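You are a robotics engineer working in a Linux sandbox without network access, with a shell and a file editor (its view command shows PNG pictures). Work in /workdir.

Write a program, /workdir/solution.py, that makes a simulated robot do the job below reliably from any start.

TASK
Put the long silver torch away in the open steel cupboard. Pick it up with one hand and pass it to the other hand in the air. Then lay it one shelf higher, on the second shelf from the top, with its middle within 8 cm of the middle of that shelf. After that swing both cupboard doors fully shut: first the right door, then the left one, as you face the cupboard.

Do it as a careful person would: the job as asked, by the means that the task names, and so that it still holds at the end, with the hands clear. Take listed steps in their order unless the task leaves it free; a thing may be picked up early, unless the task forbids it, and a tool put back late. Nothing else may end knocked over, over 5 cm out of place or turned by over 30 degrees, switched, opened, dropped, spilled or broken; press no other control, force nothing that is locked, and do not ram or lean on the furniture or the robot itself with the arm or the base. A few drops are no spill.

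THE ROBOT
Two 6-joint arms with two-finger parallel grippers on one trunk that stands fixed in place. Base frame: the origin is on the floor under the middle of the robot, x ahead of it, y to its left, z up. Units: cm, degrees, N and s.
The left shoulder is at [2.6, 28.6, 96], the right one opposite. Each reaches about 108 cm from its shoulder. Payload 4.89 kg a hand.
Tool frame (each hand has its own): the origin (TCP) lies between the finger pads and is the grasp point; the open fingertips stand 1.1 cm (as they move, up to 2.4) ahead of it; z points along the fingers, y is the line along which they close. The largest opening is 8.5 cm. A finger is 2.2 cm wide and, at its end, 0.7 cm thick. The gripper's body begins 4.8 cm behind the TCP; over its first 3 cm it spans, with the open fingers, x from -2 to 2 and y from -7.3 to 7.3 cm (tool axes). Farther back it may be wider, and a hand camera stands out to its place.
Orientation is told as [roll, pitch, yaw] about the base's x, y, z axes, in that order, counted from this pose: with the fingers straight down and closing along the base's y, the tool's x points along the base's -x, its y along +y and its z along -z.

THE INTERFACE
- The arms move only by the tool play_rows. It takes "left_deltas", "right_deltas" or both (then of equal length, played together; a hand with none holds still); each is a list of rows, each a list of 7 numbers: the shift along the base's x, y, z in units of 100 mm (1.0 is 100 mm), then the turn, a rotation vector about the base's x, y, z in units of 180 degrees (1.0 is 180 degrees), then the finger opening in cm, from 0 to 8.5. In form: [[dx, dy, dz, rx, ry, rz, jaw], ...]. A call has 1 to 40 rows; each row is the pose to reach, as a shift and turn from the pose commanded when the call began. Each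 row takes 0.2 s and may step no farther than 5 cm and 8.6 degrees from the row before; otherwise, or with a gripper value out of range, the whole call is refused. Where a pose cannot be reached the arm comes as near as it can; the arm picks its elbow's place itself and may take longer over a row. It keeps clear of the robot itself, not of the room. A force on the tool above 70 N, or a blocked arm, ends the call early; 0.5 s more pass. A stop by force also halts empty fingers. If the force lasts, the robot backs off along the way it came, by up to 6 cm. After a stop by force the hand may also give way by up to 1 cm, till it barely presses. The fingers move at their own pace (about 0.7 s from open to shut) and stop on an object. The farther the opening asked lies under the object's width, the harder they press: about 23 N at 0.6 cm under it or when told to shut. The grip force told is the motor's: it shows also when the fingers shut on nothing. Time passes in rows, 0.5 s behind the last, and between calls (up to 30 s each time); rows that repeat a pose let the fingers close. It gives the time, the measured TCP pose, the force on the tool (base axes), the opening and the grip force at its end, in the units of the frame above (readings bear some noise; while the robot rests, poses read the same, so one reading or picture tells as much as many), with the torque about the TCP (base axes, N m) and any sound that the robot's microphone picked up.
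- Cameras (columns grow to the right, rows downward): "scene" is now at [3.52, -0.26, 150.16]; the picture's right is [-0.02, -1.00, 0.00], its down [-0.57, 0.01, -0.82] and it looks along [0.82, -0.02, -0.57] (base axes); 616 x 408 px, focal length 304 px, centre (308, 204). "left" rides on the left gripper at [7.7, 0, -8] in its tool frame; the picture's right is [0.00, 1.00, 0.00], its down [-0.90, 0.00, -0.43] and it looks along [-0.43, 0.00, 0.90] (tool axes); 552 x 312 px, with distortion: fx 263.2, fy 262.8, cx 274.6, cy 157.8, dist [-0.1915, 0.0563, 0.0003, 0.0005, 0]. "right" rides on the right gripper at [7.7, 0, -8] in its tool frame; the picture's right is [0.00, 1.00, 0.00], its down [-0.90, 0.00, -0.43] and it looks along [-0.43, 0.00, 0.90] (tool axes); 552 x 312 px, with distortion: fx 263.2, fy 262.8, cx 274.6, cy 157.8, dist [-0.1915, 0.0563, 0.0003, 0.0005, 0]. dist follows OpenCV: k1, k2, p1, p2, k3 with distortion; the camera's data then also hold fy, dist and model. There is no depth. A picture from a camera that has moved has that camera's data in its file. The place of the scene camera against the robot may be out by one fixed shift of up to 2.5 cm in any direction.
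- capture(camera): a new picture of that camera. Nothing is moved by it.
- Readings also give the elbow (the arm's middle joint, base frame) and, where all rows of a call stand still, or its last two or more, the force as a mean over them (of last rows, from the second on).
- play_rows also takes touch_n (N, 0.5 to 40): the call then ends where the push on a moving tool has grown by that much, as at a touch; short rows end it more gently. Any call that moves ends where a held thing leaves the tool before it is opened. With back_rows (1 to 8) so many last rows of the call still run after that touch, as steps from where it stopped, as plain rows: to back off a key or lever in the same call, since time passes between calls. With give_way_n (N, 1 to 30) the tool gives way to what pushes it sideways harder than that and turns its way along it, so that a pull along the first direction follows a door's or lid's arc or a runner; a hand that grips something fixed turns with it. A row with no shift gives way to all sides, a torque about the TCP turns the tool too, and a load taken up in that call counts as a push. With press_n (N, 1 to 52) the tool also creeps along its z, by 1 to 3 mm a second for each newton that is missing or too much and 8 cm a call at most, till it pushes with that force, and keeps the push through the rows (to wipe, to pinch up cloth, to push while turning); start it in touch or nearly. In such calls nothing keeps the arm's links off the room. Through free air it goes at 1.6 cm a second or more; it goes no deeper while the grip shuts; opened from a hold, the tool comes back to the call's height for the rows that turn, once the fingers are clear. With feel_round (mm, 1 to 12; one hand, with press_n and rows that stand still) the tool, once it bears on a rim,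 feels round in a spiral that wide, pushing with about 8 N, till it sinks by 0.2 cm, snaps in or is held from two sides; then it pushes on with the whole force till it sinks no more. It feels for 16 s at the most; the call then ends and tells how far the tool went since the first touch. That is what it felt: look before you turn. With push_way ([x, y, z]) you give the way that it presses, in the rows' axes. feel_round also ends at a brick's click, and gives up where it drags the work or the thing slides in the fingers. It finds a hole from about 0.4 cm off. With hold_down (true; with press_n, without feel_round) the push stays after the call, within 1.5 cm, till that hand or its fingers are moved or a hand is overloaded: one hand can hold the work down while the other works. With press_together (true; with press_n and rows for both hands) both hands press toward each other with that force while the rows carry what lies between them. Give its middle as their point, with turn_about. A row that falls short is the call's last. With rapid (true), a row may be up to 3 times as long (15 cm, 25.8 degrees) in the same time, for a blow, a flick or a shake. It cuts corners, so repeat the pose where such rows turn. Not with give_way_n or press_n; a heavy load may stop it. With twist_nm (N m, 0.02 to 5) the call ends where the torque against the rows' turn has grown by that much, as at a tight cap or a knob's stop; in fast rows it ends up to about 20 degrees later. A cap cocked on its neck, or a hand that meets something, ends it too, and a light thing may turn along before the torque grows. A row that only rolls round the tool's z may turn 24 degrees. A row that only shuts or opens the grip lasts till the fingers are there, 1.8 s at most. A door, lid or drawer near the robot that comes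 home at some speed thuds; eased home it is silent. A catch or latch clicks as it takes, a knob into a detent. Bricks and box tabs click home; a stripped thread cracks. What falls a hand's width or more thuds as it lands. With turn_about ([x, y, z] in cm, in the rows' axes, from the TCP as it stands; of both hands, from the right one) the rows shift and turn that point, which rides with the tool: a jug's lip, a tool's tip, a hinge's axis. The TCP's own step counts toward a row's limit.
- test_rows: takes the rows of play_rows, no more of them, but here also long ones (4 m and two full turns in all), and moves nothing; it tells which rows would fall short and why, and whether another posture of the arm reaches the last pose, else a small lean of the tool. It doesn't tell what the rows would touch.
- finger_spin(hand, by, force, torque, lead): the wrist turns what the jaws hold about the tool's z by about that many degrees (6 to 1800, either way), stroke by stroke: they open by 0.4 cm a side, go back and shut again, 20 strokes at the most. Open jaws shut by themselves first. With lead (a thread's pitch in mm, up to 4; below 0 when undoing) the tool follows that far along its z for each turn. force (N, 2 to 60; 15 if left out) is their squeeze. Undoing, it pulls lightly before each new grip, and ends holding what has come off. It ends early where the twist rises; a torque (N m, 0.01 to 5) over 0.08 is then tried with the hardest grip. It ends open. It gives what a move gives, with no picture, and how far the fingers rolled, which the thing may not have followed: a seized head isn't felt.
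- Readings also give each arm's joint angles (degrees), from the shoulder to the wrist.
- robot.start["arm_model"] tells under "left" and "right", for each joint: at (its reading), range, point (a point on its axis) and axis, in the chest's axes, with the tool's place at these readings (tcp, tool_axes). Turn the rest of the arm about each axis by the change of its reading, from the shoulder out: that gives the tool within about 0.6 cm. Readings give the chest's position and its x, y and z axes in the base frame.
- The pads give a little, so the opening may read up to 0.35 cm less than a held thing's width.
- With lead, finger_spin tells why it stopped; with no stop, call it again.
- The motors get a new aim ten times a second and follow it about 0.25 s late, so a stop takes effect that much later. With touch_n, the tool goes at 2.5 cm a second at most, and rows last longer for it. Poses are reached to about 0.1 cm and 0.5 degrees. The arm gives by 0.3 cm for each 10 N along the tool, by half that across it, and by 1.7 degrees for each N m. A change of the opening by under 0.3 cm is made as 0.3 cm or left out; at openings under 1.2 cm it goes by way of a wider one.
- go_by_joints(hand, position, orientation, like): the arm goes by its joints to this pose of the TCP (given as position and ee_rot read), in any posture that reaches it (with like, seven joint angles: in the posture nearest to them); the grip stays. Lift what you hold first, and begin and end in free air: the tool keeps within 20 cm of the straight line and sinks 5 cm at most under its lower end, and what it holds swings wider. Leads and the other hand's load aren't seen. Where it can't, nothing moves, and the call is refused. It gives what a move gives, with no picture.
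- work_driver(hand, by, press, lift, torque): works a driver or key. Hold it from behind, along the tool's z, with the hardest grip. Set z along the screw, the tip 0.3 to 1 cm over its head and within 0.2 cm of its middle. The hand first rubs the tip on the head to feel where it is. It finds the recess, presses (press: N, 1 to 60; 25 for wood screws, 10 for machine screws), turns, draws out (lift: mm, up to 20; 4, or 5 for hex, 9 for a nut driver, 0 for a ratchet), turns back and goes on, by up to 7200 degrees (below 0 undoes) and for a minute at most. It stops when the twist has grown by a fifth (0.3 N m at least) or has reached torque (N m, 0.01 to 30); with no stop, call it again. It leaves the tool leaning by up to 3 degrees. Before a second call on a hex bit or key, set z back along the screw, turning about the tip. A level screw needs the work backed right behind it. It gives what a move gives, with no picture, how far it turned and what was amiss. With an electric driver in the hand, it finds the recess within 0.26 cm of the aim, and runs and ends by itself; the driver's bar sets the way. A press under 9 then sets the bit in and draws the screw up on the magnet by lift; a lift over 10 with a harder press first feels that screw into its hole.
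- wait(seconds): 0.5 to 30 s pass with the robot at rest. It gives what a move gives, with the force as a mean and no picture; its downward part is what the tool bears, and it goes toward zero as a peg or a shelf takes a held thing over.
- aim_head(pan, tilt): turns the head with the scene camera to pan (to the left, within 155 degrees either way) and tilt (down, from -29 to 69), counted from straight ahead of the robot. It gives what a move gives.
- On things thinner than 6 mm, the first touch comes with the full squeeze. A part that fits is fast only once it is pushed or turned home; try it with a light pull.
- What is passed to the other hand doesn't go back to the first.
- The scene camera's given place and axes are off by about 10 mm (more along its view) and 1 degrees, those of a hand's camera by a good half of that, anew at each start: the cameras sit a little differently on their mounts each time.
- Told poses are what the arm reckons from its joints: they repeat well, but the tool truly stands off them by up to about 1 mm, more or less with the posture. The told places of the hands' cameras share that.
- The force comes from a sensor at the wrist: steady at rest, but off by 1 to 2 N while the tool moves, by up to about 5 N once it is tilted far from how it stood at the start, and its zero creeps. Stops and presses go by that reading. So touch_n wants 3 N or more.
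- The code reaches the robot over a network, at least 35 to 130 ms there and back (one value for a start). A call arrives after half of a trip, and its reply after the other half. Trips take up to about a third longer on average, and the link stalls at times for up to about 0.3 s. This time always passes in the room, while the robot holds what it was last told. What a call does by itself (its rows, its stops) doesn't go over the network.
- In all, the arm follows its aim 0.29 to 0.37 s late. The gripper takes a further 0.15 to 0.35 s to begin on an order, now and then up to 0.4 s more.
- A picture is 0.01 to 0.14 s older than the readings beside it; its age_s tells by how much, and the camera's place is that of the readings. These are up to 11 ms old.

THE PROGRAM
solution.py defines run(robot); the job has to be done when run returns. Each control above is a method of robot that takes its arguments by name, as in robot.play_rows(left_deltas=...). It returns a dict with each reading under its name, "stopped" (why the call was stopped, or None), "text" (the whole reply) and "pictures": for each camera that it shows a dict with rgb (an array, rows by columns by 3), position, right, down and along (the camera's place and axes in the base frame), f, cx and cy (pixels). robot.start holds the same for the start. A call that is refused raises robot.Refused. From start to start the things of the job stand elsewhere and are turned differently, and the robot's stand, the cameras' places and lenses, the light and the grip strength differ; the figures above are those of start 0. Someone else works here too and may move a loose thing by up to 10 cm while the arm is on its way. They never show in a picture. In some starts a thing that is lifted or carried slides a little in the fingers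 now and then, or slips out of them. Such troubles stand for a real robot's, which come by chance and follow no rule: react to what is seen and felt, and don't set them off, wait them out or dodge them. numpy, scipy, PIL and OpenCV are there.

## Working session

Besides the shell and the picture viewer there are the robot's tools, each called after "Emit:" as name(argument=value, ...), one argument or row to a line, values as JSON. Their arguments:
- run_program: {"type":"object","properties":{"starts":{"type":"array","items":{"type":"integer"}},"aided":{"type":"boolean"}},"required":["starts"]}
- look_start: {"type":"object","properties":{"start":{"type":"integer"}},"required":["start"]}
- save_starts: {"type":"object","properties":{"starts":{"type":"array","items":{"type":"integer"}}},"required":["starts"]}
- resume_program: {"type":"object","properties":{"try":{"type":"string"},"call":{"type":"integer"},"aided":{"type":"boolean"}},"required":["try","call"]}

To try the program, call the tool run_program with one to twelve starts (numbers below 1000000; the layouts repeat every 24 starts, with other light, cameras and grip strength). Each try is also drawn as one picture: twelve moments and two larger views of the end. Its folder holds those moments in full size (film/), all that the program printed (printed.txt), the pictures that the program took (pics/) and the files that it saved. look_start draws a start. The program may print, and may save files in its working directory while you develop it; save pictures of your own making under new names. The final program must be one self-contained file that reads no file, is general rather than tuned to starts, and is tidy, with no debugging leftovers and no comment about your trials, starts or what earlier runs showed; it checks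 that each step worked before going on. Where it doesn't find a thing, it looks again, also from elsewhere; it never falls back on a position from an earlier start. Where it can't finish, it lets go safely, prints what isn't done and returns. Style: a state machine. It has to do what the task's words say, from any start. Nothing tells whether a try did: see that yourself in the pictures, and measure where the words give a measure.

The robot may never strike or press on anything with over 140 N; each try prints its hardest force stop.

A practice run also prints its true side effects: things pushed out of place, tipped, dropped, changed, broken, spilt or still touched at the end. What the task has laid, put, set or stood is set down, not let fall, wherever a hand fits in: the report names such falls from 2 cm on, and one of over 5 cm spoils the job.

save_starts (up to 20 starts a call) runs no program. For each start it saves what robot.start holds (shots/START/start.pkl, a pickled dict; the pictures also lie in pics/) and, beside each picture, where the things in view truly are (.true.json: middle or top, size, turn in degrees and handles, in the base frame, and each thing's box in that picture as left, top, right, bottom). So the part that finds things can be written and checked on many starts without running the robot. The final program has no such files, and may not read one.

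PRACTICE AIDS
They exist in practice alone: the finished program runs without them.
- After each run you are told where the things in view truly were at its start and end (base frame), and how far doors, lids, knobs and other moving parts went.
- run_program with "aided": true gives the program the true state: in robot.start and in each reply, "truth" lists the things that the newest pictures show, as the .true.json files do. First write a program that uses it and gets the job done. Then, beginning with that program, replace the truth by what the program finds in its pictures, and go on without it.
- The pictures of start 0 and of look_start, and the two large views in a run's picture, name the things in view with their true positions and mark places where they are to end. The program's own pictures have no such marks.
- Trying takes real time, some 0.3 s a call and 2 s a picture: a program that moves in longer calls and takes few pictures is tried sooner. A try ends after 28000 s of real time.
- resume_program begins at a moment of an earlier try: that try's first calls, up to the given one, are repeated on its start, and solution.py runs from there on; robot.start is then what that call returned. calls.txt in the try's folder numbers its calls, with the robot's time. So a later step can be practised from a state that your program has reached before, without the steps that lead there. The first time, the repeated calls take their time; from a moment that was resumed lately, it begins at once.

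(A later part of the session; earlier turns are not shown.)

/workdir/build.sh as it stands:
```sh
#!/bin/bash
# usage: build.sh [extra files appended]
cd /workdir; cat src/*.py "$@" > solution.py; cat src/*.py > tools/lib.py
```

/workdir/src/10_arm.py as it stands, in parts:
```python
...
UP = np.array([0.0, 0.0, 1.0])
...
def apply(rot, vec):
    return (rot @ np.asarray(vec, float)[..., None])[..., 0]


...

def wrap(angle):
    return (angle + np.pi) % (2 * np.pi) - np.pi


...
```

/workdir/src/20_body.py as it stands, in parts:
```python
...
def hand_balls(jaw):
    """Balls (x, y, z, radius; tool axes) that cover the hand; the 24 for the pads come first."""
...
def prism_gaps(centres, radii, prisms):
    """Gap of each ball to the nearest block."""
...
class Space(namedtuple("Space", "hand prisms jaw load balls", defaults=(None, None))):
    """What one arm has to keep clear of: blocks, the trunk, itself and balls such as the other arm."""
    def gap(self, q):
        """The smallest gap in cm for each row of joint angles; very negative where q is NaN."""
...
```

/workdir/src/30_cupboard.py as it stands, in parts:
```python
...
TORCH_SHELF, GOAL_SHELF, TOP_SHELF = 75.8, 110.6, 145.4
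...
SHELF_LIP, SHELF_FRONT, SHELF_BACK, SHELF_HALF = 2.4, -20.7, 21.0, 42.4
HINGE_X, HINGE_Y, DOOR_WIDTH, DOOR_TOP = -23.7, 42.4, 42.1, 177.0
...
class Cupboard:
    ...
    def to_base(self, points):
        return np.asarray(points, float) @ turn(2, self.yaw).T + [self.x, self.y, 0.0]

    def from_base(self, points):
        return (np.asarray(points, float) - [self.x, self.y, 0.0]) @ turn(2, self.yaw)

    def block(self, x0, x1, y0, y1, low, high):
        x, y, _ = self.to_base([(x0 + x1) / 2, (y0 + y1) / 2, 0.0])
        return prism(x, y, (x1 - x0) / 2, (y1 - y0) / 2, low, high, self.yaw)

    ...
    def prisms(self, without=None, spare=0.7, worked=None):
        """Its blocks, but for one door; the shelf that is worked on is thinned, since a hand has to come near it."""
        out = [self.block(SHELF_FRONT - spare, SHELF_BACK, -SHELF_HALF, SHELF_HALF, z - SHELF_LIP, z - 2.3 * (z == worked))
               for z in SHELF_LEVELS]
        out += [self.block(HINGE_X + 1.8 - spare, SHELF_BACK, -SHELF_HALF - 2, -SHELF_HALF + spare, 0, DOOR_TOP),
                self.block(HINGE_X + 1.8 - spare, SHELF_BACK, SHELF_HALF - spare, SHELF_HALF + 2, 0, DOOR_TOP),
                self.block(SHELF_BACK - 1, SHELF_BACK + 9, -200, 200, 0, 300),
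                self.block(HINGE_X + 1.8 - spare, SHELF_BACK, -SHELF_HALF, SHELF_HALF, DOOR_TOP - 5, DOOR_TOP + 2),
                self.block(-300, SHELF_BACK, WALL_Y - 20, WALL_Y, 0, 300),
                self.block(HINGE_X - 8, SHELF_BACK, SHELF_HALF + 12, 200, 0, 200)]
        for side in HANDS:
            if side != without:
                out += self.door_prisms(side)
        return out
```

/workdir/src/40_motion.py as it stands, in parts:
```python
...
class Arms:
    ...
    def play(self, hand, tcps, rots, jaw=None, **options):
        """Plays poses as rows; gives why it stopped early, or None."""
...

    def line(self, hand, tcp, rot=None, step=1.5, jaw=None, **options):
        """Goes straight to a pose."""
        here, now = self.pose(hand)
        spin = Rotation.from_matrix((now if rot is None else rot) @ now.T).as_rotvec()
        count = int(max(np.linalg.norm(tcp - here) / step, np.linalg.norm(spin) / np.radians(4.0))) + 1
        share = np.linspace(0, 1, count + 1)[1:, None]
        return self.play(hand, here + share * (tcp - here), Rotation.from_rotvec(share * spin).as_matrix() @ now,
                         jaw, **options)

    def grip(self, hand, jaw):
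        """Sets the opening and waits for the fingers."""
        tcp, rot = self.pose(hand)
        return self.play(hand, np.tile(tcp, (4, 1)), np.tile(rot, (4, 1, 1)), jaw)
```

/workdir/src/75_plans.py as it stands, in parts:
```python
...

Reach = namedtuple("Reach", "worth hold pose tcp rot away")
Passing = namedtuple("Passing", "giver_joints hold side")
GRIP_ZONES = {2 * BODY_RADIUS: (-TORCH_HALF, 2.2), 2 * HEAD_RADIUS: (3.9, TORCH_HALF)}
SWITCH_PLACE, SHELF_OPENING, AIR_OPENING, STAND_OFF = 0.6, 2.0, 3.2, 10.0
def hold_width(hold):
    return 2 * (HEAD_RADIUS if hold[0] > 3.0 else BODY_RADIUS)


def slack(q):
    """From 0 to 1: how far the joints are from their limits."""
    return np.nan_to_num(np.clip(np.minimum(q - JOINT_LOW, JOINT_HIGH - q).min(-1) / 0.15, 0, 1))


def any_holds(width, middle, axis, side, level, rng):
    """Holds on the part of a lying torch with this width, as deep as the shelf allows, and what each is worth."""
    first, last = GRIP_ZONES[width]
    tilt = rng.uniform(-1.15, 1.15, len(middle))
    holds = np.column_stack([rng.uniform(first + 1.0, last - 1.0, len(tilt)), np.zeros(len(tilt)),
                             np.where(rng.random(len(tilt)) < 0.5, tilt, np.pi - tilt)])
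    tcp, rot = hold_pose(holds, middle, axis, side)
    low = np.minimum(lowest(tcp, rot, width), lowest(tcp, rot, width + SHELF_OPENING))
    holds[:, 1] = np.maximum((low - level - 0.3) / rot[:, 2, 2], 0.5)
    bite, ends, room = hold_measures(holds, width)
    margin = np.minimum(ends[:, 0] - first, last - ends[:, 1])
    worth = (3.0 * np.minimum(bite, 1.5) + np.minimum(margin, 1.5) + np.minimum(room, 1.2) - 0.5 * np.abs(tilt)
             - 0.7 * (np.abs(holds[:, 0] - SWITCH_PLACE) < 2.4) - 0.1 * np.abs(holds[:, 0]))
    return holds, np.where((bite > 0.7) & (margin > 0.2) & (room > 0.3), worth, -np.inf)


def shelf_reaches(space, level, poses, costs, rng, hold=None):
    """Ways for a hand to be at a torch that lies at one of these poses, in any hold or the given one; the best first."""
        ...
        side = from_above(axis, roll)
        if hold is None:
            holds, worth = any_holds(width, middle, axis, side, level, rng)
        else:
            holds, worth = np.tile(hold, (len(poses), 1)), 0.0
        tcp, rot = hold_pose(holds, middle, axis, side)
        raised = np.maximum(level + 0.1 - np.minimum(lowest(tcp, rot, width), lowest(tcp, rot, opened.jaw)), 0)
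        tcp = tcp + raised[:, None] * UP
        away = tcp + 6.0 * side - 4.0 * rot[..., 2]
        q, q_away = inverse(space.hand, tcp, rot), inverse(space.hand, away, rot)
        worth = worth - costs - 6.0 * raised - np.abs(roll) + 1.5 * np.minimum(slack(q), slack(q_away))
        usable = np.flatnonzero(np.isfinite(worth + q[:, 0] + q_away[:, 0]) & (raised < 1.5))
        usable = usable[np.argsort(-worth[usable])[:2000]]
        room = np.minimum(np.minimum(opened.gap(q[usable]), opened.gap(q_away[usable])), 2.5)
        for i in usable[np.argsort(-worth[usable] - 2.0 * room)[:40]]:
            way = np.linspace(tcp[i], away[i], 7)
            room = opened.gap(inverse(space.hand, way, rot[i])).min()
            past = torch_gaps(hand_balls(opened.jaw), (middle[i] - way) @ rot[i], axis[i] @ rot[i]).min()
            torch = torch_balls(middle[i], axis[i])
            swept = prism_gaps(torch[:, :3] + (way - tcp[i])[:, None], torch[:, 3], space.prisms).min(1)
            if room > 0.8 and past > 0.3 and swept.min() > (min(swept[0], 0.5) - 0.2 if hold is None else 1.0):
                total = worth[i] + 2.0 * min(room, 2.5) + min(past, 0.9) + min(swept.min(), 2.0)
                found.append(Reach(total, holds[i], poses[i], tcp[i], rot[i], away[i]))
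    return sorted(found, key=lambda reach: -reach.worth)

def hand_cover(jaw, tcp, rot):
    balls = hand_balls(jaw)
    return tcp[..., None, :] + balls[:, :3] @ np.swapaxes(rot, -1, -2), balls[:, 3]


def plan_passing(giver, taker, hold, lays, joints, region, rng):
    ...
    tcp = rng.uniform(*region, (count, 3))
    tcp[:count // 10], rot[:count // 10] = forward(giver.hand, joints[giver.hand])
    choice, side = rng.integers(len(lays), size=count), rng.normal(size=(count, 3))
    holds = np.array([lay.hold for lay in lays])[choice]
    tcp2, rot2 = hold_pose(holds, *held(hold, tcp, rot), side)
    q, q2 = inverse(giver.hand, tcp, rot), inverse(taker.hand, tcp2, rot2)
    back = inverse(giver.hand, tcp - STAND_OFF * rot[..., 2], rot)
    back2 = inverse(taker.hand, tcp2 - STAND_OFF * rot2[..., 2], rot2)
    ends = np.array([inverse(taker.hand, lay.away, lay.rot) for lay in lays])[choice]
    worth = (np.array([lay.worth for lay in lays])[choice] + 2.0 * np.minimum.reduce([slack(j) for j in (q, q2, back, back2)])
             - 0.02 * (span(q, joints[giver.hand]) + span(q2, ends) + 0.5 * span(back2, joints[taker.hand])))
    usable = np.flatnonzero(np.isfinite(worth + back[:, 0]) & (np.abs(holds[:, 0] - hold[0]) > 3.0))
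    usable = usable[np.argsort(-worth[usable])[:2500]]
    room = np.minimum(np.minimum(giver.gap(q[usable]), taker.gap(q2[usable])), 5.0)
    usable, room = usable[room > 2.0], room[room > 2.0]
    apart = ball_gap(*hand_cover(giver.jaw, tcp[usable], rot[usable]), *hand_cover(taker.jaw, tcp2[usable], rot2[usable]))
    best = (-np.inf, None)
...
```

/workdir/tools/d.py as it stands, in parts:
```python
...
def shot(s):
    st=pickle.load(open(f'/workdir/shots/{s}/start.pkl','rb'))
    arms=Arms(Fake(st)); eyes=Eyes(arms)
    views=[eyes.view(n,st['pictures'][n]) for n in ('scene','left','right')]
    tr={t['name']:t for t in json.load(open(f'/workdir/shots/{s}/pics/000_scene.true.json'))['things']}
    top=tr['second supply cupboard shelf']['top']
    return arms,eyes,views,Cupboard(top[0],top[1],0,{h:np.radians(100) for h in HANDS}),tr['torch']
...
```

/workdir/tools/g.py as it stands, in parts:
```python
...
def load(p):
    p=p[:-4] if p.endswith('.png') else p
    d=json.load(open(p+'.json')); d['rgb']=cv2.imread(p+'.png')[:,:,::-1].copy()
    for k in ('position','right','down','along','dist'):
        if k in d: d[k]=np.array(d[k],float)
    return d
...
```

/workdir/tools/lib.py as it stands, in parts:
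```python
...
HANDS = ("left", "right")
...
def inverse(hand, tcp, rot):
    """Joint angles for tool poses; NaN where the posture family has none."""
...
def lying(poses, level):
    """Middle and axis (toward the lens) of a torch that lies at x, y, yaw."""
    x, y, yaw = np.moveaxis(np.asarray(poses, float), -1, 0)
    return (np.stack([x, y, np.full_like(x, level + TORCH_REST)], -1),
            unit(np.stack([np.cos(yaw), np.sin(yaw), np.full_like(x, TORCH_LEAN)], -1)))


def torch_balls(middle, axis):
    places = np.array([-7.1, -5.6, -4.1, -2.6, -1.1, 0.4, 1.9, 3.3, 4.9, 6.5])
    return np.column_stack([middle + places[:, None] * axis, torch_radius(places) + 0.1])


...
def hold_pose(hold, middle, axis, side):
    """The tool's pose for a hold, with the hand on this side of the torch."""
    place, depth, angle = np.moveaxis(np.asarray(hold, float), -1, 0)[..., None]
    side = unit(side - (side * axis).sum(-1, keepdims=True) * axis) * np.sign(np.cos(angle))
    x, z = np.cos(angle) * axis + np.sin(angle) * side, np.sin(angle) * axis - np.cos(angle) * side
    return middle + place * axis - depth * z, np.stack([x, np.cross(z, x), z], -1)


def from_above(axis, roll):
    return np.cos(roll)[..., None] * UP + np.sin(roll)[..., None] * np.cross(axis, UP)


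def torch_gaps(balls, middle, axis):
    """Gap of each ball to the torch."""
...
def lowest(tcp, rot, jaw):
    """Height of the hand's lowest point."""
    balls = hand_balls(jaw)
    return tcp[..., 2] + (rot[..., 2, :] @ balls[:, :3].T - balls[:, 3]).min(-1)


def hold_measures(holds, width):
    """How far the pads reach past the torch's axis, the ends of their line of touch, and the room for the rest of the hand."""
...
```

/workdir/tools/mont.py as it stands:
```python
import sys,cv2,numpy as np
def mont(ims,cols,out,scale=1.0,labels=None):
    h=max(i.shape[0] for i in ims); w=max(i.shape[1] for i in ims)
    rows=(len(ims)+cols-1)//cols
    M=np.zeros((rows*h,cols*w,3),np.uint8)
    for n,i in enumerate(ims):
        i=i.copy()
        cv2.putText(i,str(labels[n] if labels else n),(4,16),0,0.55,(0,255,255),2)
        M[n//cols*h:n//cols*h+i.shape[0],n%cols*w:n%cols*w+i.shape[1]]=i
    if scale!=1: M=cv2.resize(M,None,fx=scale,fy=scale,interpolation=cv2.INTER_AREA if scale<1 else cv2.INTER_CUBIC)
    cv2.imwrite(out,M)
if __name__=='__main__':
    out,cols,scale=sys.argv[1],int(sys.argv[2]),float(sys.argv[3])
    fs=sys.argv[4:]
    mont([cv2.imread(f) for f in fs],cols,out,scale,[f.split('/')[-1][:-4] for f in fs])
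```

```bash
cd /workdir && python - <<'E'
p='/workdir/src/30_cupboard.py'; s=open(p).read()
s=s.replace('self.block(HINGE_X - 8, SHELF_BACK','self.block(HINGE_X - 14, SHELF_BACK')
open(p,'w').write(s)
p='/workdir/src/75_plans.py'; s=open(p).read()
old=s[s.index("        away = tcp + 6.0 * side"):s.index("            way = np.linspace(tcp[i], away[i], 7)")]
new='''        off = rng.uniform(0.0, 6.0, (len(poses), 1)) * side - rng.uniform(2.0, 9.0, (len(poses), 1)) * rot[..., 2]
        away = tcp + off
        q, q_away = inverse(space.hand, tcp, rot), inverse(space.hand, away, rot)
        worth = (worth - costs - 6.0 * raised - np.abs(roll) + 1.5 * np.minimum(slack(q), slack(q_away))
                 + 0.3 * np.minimum(off[:, 2], 7.0) + 0.1 * np.minimum(-(off * rot[..., 2]).sum(1), 9.0))
        usable = np.flatnonzero(np.isfinite(worth + q[:, 0] + q_away[:, 0]) & (raised < 1.5) & (off[:, 2] > 4.0))
        room = np.full(len(poses), -99.0)
        for part in np.array_split(usable[np.argsort(-worth[usable])], len(usable) // 800 + 1):
            if (room > 2.2).sum() < 60:
                room[part] = np.minimum(np.minimum(opened.gap(q[part]), opened.gap(q_away[part])), 2.5)
        usable = np.flatnonzero(room > 0.8)
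        for i in usable[np.argsort(-worth[usable] - 2.0 * room[usable])[:50]]:
'''
s=s.replace(old,new)
open(p,'w').write(s)
E
./build.sh; cat > tools/t_plan2.py <<'E'
from d import *
things=pickle.load(open('/workdir/dev/things.pkl','rb'))
rng=np.random.default_rng(0)
d=lambda r: f'{len(r):3d} w{r[0].worth:.1f} s{r[0].hold[0]:4.1f} e{r[0].hold[1]:.1f} a{np.degrees(r[0].hold[2]):3.0f} up{r[0].away[2]-r[0].tcp[2]:.1f}' if r else 'none'.ljust(31)
for s in range(24):
    arms,eyes,views,cup,t=shot(s); th=things[s]
    pose=np.array([*t['centre'][:2],np.radians(t['yaw'])])
    t0=time.time()
    picks={h:shelf_reaches(Space(h,cup.prisms(worked=TORCH_SHELF)+th,0),TORCH_SHELF,np.tile(pose,(50000,1)),0.0,rng) for h in HANDS}
    print(f'{s:2d}',[d(picks[h]) for h in HANDS],round(time.time()-t0,1))
    if s in (4,20,22):
      for ang in (100,105):
        cup.doors['right']=np.radians(ang)
        N=200000
        loc=np.column_stack([rng.uniform(SHELF_FRONT+2,0,N),rng.uniform(-38,38,N),np.zeros(N)])
        poses=np.column_stack([cup.to_base(loc)[:,:2],rng.uniform(-np.pi,np.pi,N)])
        r=shelf_reaches(Space('right',cup.prisms(worked=TORCH_SHELF)+th,0),TORCH_SHELF,poses,0.0,rng)
        print('    relay',ang,d(r))
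        for x in r[:4]: print('       ',round(x.worth,1),cup.from_base([*x.pose[:2],0])[:2],np.degrees(x.pose[2]).round(),x.hold,np.degrees(inverse('right',x.tcp,x.rot)).round(),Space('right',cup.prisms(worked=TORCH_SHELF)+th,5).gap(inverse('right',x.tcp,x.rot)))
E
cd tools && python t_plan2.py
```

```text
 0 [' 36 w13.6 s-1.3 e1.3 a 36 up4.0', ' 11 w13.7 s-2.9 e2.4 a225 up4.4'] 3.7
 1 [' 80 w15.9 s-4.8 e1.5 a227 up4.4', ' 10 w15.6 s 6.0 e0.9 a 47 up6.2'] 7.7
 2 ['100 w19.2 s-2.0 e1.2 a155 up10.2', '100 w19.1 s-2.1 e1.2 a 25 up8.4'] 3.1
 3 ['none                           ', 'none                           '] 3.7
 4 ['100 w17.1 s-1.9 e1.5 a233 up5.8', 'none                           '] 2.9
    relay 100  17 w15.8 s-6.5 e2.0 a 46 up9.7
        15.8 [-18.46   2.19] 2.0 [-6.46  2.03  0.8 ] [  49.   86.   20.  140.  128. -149.] 3.4206104278564453
        15.3 [-18.67   2.58] 174.0 [ 6.28  1.37 -0.92] [ 48.  83.  26. 153. 122.  50.] 2.7241382598876953
        15.0 [-18.14  -9.11] -14.0 [-5.09  2.51  0.93] [  48.   81.   32.  139.  143. -138.] 2.2889747619628906
        14.7 [-18.51   1.21] 168.0 [ 5.66  1.12 -0.8 ] [ 47.  88.  12. 132. 121.  55.] 2.3936023712158203
    relay 105 100 w17.9 s-3.1 e1.5 a141 up10.8
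        17.9 [-18.56  -3.64] 4.0 [-3.08  1.47  2.46] [ 43.  76.  38. 147. 117.  29.] 2.5855445861816406
        17.7 [-16.51  -1.51] 13.0 [-2.21  1.57  2.41] [ 42.  82.  28. 149. 115.  17.] 2.4108200073242188
        17.7 [-17.16  -2.18] 3.0 [-4.64  1.54  2.43] [ 44.  78.  34. 147. 118.  31.] 2.885549669265747
        17.6 [-18.28  -4.59] -18.0 [-3.63  1.72  2.47] [ 44.  80.  28. 136. 122.  57.] 3.0900138664245604
 5 ['100 w19.1 s-2.3 e1.2 a 25 up8.4', '100 w19.1 s-2.2 e1.2 a156 up11.4'] 2.6
 6 [' 99 w18.6 s-2.1 e1.3 a140 up7.1', ' 50 w17.2 s-5.4 e1.9 a140 up10.4'] 2.1
 7 ['100 w18.3 s-1.8 e1.4 a-37 up10.6', '100 w18.7 s-2.0 e1.2 a216 up8.0'] 2.5
 8 [' 86 w17.0 s 5.9 e1.1 a-53 up8.1', ' 50 w17.1 s 6.2 e1.2 a-44 up7.2'] 1.7
 9 ['none                           ', ' 13 w13.5 s-2.1 e1.9 a226 up4.0'] 2.0
10 [' 50 w17.2 s-3.8 e1.7 a136 up7.9', ' 53 w17.4 s-4.2 e1.7 a 42 up7.3'] 2.6
11 ['100 w18.2 s-1.8 e1.4 a-44 up11.0', '100 w18.5 s-2.2 e1.3 a220 up7.6'] 2.6
12 [' 69 w15.1 s 6.1 e1.7 a 14 up8.2', '100 w16.4 s 6.2 e1.1 a184 up11.9'] 7.9
13 [' 25 w13.7 s 5.4 e2.2 a224 up4.5', ' 19 w14.2 s 7.0 e1.6 a 42 up4.6'] 2.3
14 ['100 w16.5 s 6.1 e1.3 a -5 up9.3', '100 w17.1 s-2.6 e1.4 a231 up5.3'] 6.7
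15 ['100 w17.1 s 6.1 e1.1 a-47 up8.2', ' 82 w17.0 s 6.0 e1.3 a225 up7.1'] 2.7
16 ['  5 w13.0 s-5.0 e1.8 a144 up4.2', ' 15 w14.6 s 6.9 e2.0 a 41 up4.9'] 3.5
17 ['100 w18.3 s-1.8 e1.3 a-39 up11.2', '100 w18.5 s-2.0 e1.3 a220 up11.5'] 2.5
18 ['100 w19.1 s-2.3 e1.2 a157 up8.4', '100 w19.2 s-2.0 e1.2 a156 up10.5'] 3.6
19 [' 52 w15.5 s 6.4 e1.7 a 41 up4.6', 'none                           '] 2.4
20 [' 63 w14.7 s 6.4 e2.2 a224 up7.7', 'none                           '] 2.1
    relay 100   1 w11.4 s-4.5 e2.0 a 45 up8.7
        11.4 [-18.61  -3.23] 16.0 [-4.49  2.04  0.78] [  39.   89.   14.  146.  115. -171.] 0.9713649749755859
    relay 105  37 w14.4 s 6.5 e1.2 a-40 up6.6
        14.4 [-16.82  -3.19] -154.0 [ 6.54  1.17 -0.69] [ 36.  87.  11. 134. 106.   0.] 1.8805761337280273
        14.4 [-18.2   -3.55] 9.0 [-6.07  1.88  0.8 ] [  40.   87.   20.  150.  117. -162.] 4.275731925964355
        14.2 [-18.54 -13.27] 162.0 [ 6.27  1.26 -0.82] [ 37.  76.  37. 151. 118.  51.] 2.526535987854004
        14.1 [-15.94 -12.98] 170.0 [ 5.62  2.31 -0.97] [ 37.  81.  33. 159. 121.  39.] 2.3484506607055664
21 ['100 w18.9 s-2.1 e1.3 a148 up9.4', '100 w18.9 s-2.5 e1.3 a150 up10.5'] 3.8
22 [' 98 w16.9 s 5.9 e1.2 a-53 up9.2', 'none                           '] 1.6
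    relay 100   2 w14.4 s 5.8 e2.1 a-55 up9.0
        14.4 [-18.15  -2.93] -170.0 [ 5.8   2.14 -0.97] [ 40.  88.  18. 153. 118.  13.] 1.8218050003051758
        14.3 [-18.35  -2.06] 9.0 [-5.67  1.59  0.84] [  39.   89.   17.  153.  113. -160.] 1.231522560119629
    relay 105  42 w17.6 s-4.9 e1.7 a139 up8.0
        17.6 [-18.02  -9.37] -2.0 [-4.94  1.66  2.42] [ 38.  85.  20. 140. 119.  30.] 3.1856508255004883
        16.5 [-18.53 -10.09] -14.0 [-3.18  1.95  0.9 ] [  39.   90.   16.  152.  126. -138.] 2.9240406799316405
        16.5 [-18.11 -11.94] -172.0 [ 6.29  1.48 -0.83] [ 37.  76.  39. 152. 121.  10.] 2.6259765625
        15.9 [-16.74 -10.19] -166.0 [ 5.94  1.82 -0.71] [ 37.  82.  23. 137. 121.   5.] 2.4591503143310547
23 ['100 w19.2 s-2.0 e1.2 a158 up8.8', '100 w19.1 s-2.0 e1.2 a156 up11.0'] 2.9
```

```bash
cd /workdir && python - <<'E'
p='/workdir/src/75_plans.py'; s=open(p).read()
a=s.index('def any_holds('); b=s.index('def hand_cover(')
new='''def judge_holds(holds, width):
    """What each hold on the part of the torch with this width is worth."""
    first, last = GRIP_ZONES[width]
    bite, ends, room = hold_measures(holds, width)
    margin = np.minimum(ends[:, 0] - first, last - ends[:, 1])
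    worth = (3.0 * np.minimum(bite, 1.5) + np.minimum(margin, 1.5) + np.minimum(room, 1.2) - 0.6 * np.abs(np.sin(holds[:, 2]))
             - 0.7 * (np.abs(holds[:, 0] - SWITCH_PLACE) < 2.4) - 0.1 * np.abs(holds[:, 0]))
    return np.where((bite > 0.7) & (margin > 0.2) & (room > 0.3), worth, -np.inf)


def judge_reaches(space, level, width, trials, hold):
    """Holds, tool poses at the torch and away from it, worth and room for each trial."""
    cost, flip, place, tilt, roll, rise, back, twist = trials[:, 3:].T
    middle, axis = lying(trials[:, :3], level)
    side = from_above(axis, roll)
    holds = np.column_stack([place, np.zeros(len(place)), np.where(flip, np.pi - tilt, tilt)]) if hold is None else np.tile(hold, (len(trials), 1))
    tcp, rot = hold_pose(holds, middle, axis, side)
    sunk = level - np.minimum(lowest(tcp, rot, width), lowest(tcp, rot, space.jaw))
    if hold is None:
        holds[:, 1] = np.maximum((sunk + 0.3) / -rot[:, 2, 2], 0.5)
        tcp, worth = tcp - holds[:, 1:2] * rot[..., 2], judge_holds(holds, width)
    else:
        raised = np.maximum(sunk + 0.1, 0)
        tcp, worth = tcp + raised[:, None] * UP, np.where(raised < 1.6, -6.0 * raised, -np.inf)
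    off = rise[:, None] * side - back[:, None] * rot[..., 2]
    away = tcp + off, hold_pose(holds, middle, axis, from_above(axis, roll + twist))[1]
    q, q_away = inverse(space.hand, tcp, rot), inverse(space.hand, *away)
    worth += (1.5 * np.minimum(slack(q), slack(q_away)) - cost - np.abs(roll) - np.abs(twist)
              + 0.3 * np.minimum(off[:, 2], 7.0) + 0.1 * np.minimum(-(off * rot[..., 2]).sum(1), 9.0))
    usable = np.flatnonzero(np.isfinite(worth + q[:, 0] + q_away[:, 0]) & (off[:, 2] > 4.0))
    room = np.full(len(trials), -np.inf)
    for part in np.array_split(usable[np.argsort(-worth[usable])], len(usable) // 800 + 1)[:5]:
        if (room > 2.2).sum() < 60:
            room[part] = np.minimum(np.minimum(space.gap(q[part]), space.gap(q_away[part])), 2.5)
    return holds, (tcp, rot), away, worth, room


def shelf_reaches(space, level, poses, costs, rng, hold=None):
    """Ways for a hand to be at a torch that lies at one of these poses, in any hold or the given one; the best first."""
    found = []
    for width in GRIP_ZONES if hold is None else [hold_width(hold)]:
        opened = space._replace(jaw=width + SHELF_OPENING)
        low, high = np.array([[GRIP_ZONES[width][0] + 1, -1.15, -0.55, 0, 2, -0.6], [GRIP_ZONES[width][1] - 1, 1.15, 0.55, 6, 9, 0.6]])
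        trials = np.column_stack([poses, costs + np.zeros(len(poses)), rng.integers(2, size=len(poses)),
                                  rng.uniform(low, high, (len(poses), 6))])
        for scatter in (0.12, 0.08, 0.05, 0.03, None):
            holds, at, away, worth, room = judge_reaches(opened, level, width, trials, hold)
            order = np.argsort(-worth - 3.0 * room)[:min(np.isfinite(room).sum(), 100)]
            if scatter is None or not len(order) or (len(trials) == len(poses) and (room > 2.2).sum() >= 60):
                break
            trials = np.tile(trials[order], (30, 1))
            trials[len(order):, 5:] += scatter * (high - low) * rng.normal(size=(29 * len(order), 6))
            trials[:, 5:] = np.clip(trials[:, 5:], low, high)
        for i in order[:50]:
            tcps, rots = straight(at[0][i], at[1][i], away[0][i], away[1][i], np.linspace(0, 1, 7))
            spare = opened.gap(inverse(space.hand, tcps, rots)).min()
            middle, axis = lying(trials[i, :3], level)
            past = torch_gaps(hand_balls(opened.jaw), apply(rots.swapaxes(1, 2), middle - tcps), axis @ rots).min()
            torch = torch_balls(middle, axis)
            swept = prism_gaps(torch[:, :3] + (tcps - tcps[0])[:, None], torch[:, 3], space.prisms).min(1)
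            if spare > 0.8 and past > 0.3 and swept.min() > (min(swept[0], 0.5) - 0.2 if hold is None else 1.0):
                found.append(Reach(worth[i] + 2.0 * min(spare, 2.5) + min(past, 0.9) + min(swept.min(), 2.0), holds[i],
                                   trials[i, :3], (tcps[0], rots[0]), (tcps[-1], rots[-1])))
    return sorted(found, key=lambda reach: -reach.worth)


'''
s=s[:a]+new+s[b:]
s=s.replace('"worth hold pose tcp rot away"','"worth hold pose at away"').replace('inverse(taker.hand, lay.away, lay.rot)','inverse(taker.hand, *lay.away)')
open(p,'w').write(s)
p='/workdir/src/10_arm.py'; s=open(p).read()
s=s.replace('''def wrap(angle):''','''def straight(tcp, rot, tcp2, rot2, shares):
    """Poses on the straight way from one pose to another."""
    spin = Rotation.from_matrix(rot2 @ rot.T).as_rotvec()
    return tcp + shares[:, None] * (tcp2 - tcp), Rotation.from_rotvec(shares[:, None] * spin).as_matrix() @ rot


def wrap(angle):''')
open(p,'w').write(s)
p='/workdir/src/40_motion.py'; s=open(p).read()
a=s.index('    def line('); b=s.index('    def grip(')
s=s[:a]+'''    def line(self, hand, tcp, rot, step=1.5, jaw=None, **options):
        """Goes straight to a pose."""
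        here, now = self.pose(hand)
        count = int(max(np.linalg.norm(tcp - here) / step, Rotation.from_matrix(rot @ now.T).magnitude() / 0.07)) + 1
        return self.play(hand, *straight(here, now, tcp, rot, np.linspace(0, 1, count + 1)[1:]), jaw, **options)

'''+s[b:]
open(p,'w').write(s)
E
./build.sh; cd tools; sed -i 's/r\[0\].away\[2\]-r\[0\].tcp\[2\]/r[0].away[0][2]-r[0].at[0][2]/; s/x.tcp,x.rot/*x.at/g; s/(50000,1)/(20000,1)/; s/N=200000/N=60000/' t_plan2.py; python - <<'E'
p='t_plan2.py'; s=open(p).read()
s=s.replace('''        loc=np.column_stack([rng.uniform(SHELF_FRONT+2,0,N),rng.uniform(-38,38,N),np.zeros(N)])
        poses=np.column_stack([cup.to_base(loc)[:,:2],rng.uniform(-np.pi,np.pi,N)])''','''        yaw=rng.uniform(-np.pi,np.pi,N)
        x=SHELF_FRONT+np.maximum(8.0*np.cos(yaw),-3.9*np.cos(yaw)).clip(2.0)+rng.uniform(1,4,N)
        loc=np.column_stack([x,rng.uniform(-38,38,N),np.zeros(N)])
        poses=np.column_stack([cup.to_base(loc)[:,:2],yaw])''')
open(p,'w').write(s)
E
python t_plan2.py
```

```text
 0 [' 97 w17.0 s-1.9 e1.6 a 31 up6.7', ' 97 w16.3 s-1.8 e2.0 a214 up7.1'] 3.0
 1 [' 51 w15.6 s 6.1 e1.1 a 36 up8.2', ' 17 w15.4 s 6.3 e1.0 a 43 up6.8'] 4.0
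 2 ['100 w18.8 s-2.4 e1.2 a158 up7.9', '100 w18.8 s-2.5 e1.3 a155 up10.1'] 3.8
 3 ['none                           ', ' 51 w15.6 s 6.1 e1.4 a156 up7.4'] 3.5
 4 ['100 w16.7 s-2.6 e1.8 a233 up8.2', 'none                           '] 1.3
    relay 100  51 w15.3 s 6.1 e1.8 a237 up7.5
        15.3 [-15.91  -6.3 ] 153.0 [6.1  1.84 4.13] [  47.   88.   18.  140.  137. -110.] 2.3400774002075195
        15.3 [-15.91  -6.3 ] 153.0 [6.12 1.85 4.14] [  47.   88.   17.  140.  137. -110.] 2.3723526000976562
        15.3 [-15.91  -6.3 ] 153.0 [6.06 1.73 4.11] [  47.   87.   18.  139.  136. -110.] 2.194795608520508
        15.3 [-15.91  -6.3 ] 153.0 [6.04 2.05 4.16] [  47.   88.   18.  142.  138. -110.] 2.5119094848632812
    relay 105 100 w17.3 s-5.2 e1.7 a 47 up10.0
        17.3 [-11.23  -9.05] -17.0 [-5.24  1.68  0.81] [  42.   87.   17.  137.  130. -132.] 2.5845537185668945
        17.3 [-11.23  -9.05] -17.0 [-5.15  1.73  0.82] [  42.   86.   19.  140.  129. -132.] 2.5157108306884766
        17.2 [-11.23  -9.05] -17.0 [-5.21  1.72  0.81] [  42.   87.   18.  139.  129. -132.] 2.533926010131836
        17.2 [-15.43  -6.3 ] 174.0 [6.15 0.97 3.8 ] [  43.   81.   19.  120.  120. -140.] 2.6343985843658446
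 5 ['100 w18.8 s-2.8 e1.3 a 29 up9.7', '100 w18.8 s-2.2 e1.2 a156 up11.1'] 1.4
 6 ['100 w18.0 s-2.6 e1.5 a136 up9.4', ' 50 w17.0 s-5.5 e1.9 a 40 up11.6'] 1.6
 7 ['100 w18.0 s-1.9 e1.3 a-40 up11.1', '100 w18.3 s-2.3 e1.3 a219 up10.6'] 1.5
 8 ['100 w16.8 s 6.0 e1.1 a229 up8.0', ' 50 w16.8 s 6.4 e1.1 a-45 up9.8'] 1.6
 9 ['none                           ', ' 46 w14.7 s-2.2 e2.2 a220 up7.4'] 3.3
10 [' 50 w17.0 s-3.3 e1.9 a134 up8.5', '100 w17.2 s-2.5 e1.7 a 42 up7.5'] 2.5
11 ['100 w17.7 s 6.1 e0.7 a-25 up11.2', '100 w18.2 s-2.0 e1.3 a224 up10.9'] 1.3
12 ['100 w15.2 s 6.1 e1.5 a 15 up11.4', '100 w16.1 s 6.1 e1.2 a185 up10.3'] 4.1
13 ['100 w16.4 s 6.1 e1.1 a218 up7.3', ' 87 w15.3 s 6.2 e1.4 a 30 up8.6'] 2.8
14 [' 87 w16.8 s 5.8 e1.2 a 31 up8.6', ' 97 w17.1 s-2.4 e1.6 a227 up6.9'] 1.5
15 ['100 w16.7 s 6.1 e0.9 a-48 up6.8', '100 w16.7 s 6.0 e1.2 a-53 up10.7'] 1.9
16 [' 50 w16.3 s-4.3 e1.8 a 30 up6.8', ' 99 w16.4 s 6.1 e1.3 a153 up7.6'] 2.5
17 ['100 w17.8 s-1.6 e1.3 a-38 up7.8', '100 w18.3 s-1.9 e1.4 a216 up9.1'] 1.0
18 ['100 w18.6 s-3.2 e1.3 a 26 up8.4', '100 w18.9 s-2.0 e1.2 a 29 up11.3'] 1.7
19 [' 91 w16.3 s 6.0 e1.2 a 29 up6.4', 'none                           '] 1.2
20 [' 95 w15.2 s 6.1 e1.1 a215 up7.5', 'none                           '] 1.3
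    relay 100 none                           
    relay 105  50 w11.9 s 6.2 e1.2 a-50 up9.1
        11.9 [-15.42  -9.35] 169.0 [ 6.21  1.21 -0.88] [ 37.  87.  18. 147. 116.  44.] 2.531374931335449
        11.9 [-15.42  -9.35] 169.0 [ 6.13  1.23 -0.88] [ 37.  87.  17. 147. 116.  44.] 2.5394697189331055
        11.9 [-15.42  -9.35] 169.0 [ 6.07  1.26 -0.88] [ 37.  87.  18. 147. 116.  44.] 2.494688034057617
        11.9 [-15.42  -9.35] 169.0 [ 6.22  1.22 -0.89] [ 37.  87.  18. 148. 117.  44.] 2.6305055618286133
21 ['100 w18.7 s-1.8 e1.2 a 33 up6.9', ' 97 w18.9 s-2.1 e1.2 a 29 up7.9'] 1.7
22 ['100 w16.8 s 6.2 e1.2 a-53 up8.1', 'none                           '] 1.3
    relay 100   8 w8.6 s 6.1 e2.2 a-55 up6.7
        8.6 [-15.64 -14.69] 174.0 [ 6.11  2.16 -0.96] [ 39.  89.  14. 138. 136.  17.] 0.8032894134521484
        8.4 [-15.64 -14.69] 174.0 [ 6.15  2.44 -0.98] [ 39.  87.  20. 144. 135.  17.] 0.8126368522644043
        8.4 [-15.64 -14.69] 174.0 [ 6.12  2.16 -0.96] [ 39.  89.  14. 138. 136.  17.] 0.8084192276000977
        8.3 [-15.64 -14.69] 174.0 [ 6.02  2.27 -0.97] [ 39.  90.  14. 139. 137.  16.] 0.9009532928466797
    relay 105  49 w16.7 s 6.0 e1.3 a-49 up7.3
        16.7 [-15.87  -5.97] -164.0 [ 6.02  1.34 -0.86] [ 37.  86.  18. 147. 115.   4.] 2.5322437286376953
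        16.6 [-15.87  -5.97] -164.0 [ 5.88  1.35 -0.89] [ 37.  87.  19. 149. 115.   4.] 2.5323266983032227
        16.6 [-15.87  -5.97] -164.0 [ 5.95  1.41 -0.87] [ 37.  87.  18. 147. 116.   4.] 2.6643362045288086
        16.6 [-15.87  -5.97] -164.0 [ 5.78  1.36 -0.89] [ 37.  87.  19. 150. 115.   4.] 2.518869400024414
23 ['100 w18.6 s-2.2 e1.3 a154 up12.8', '100 w18.8 s-2.3 e1.2 a158 up7.1'] 1.0
```

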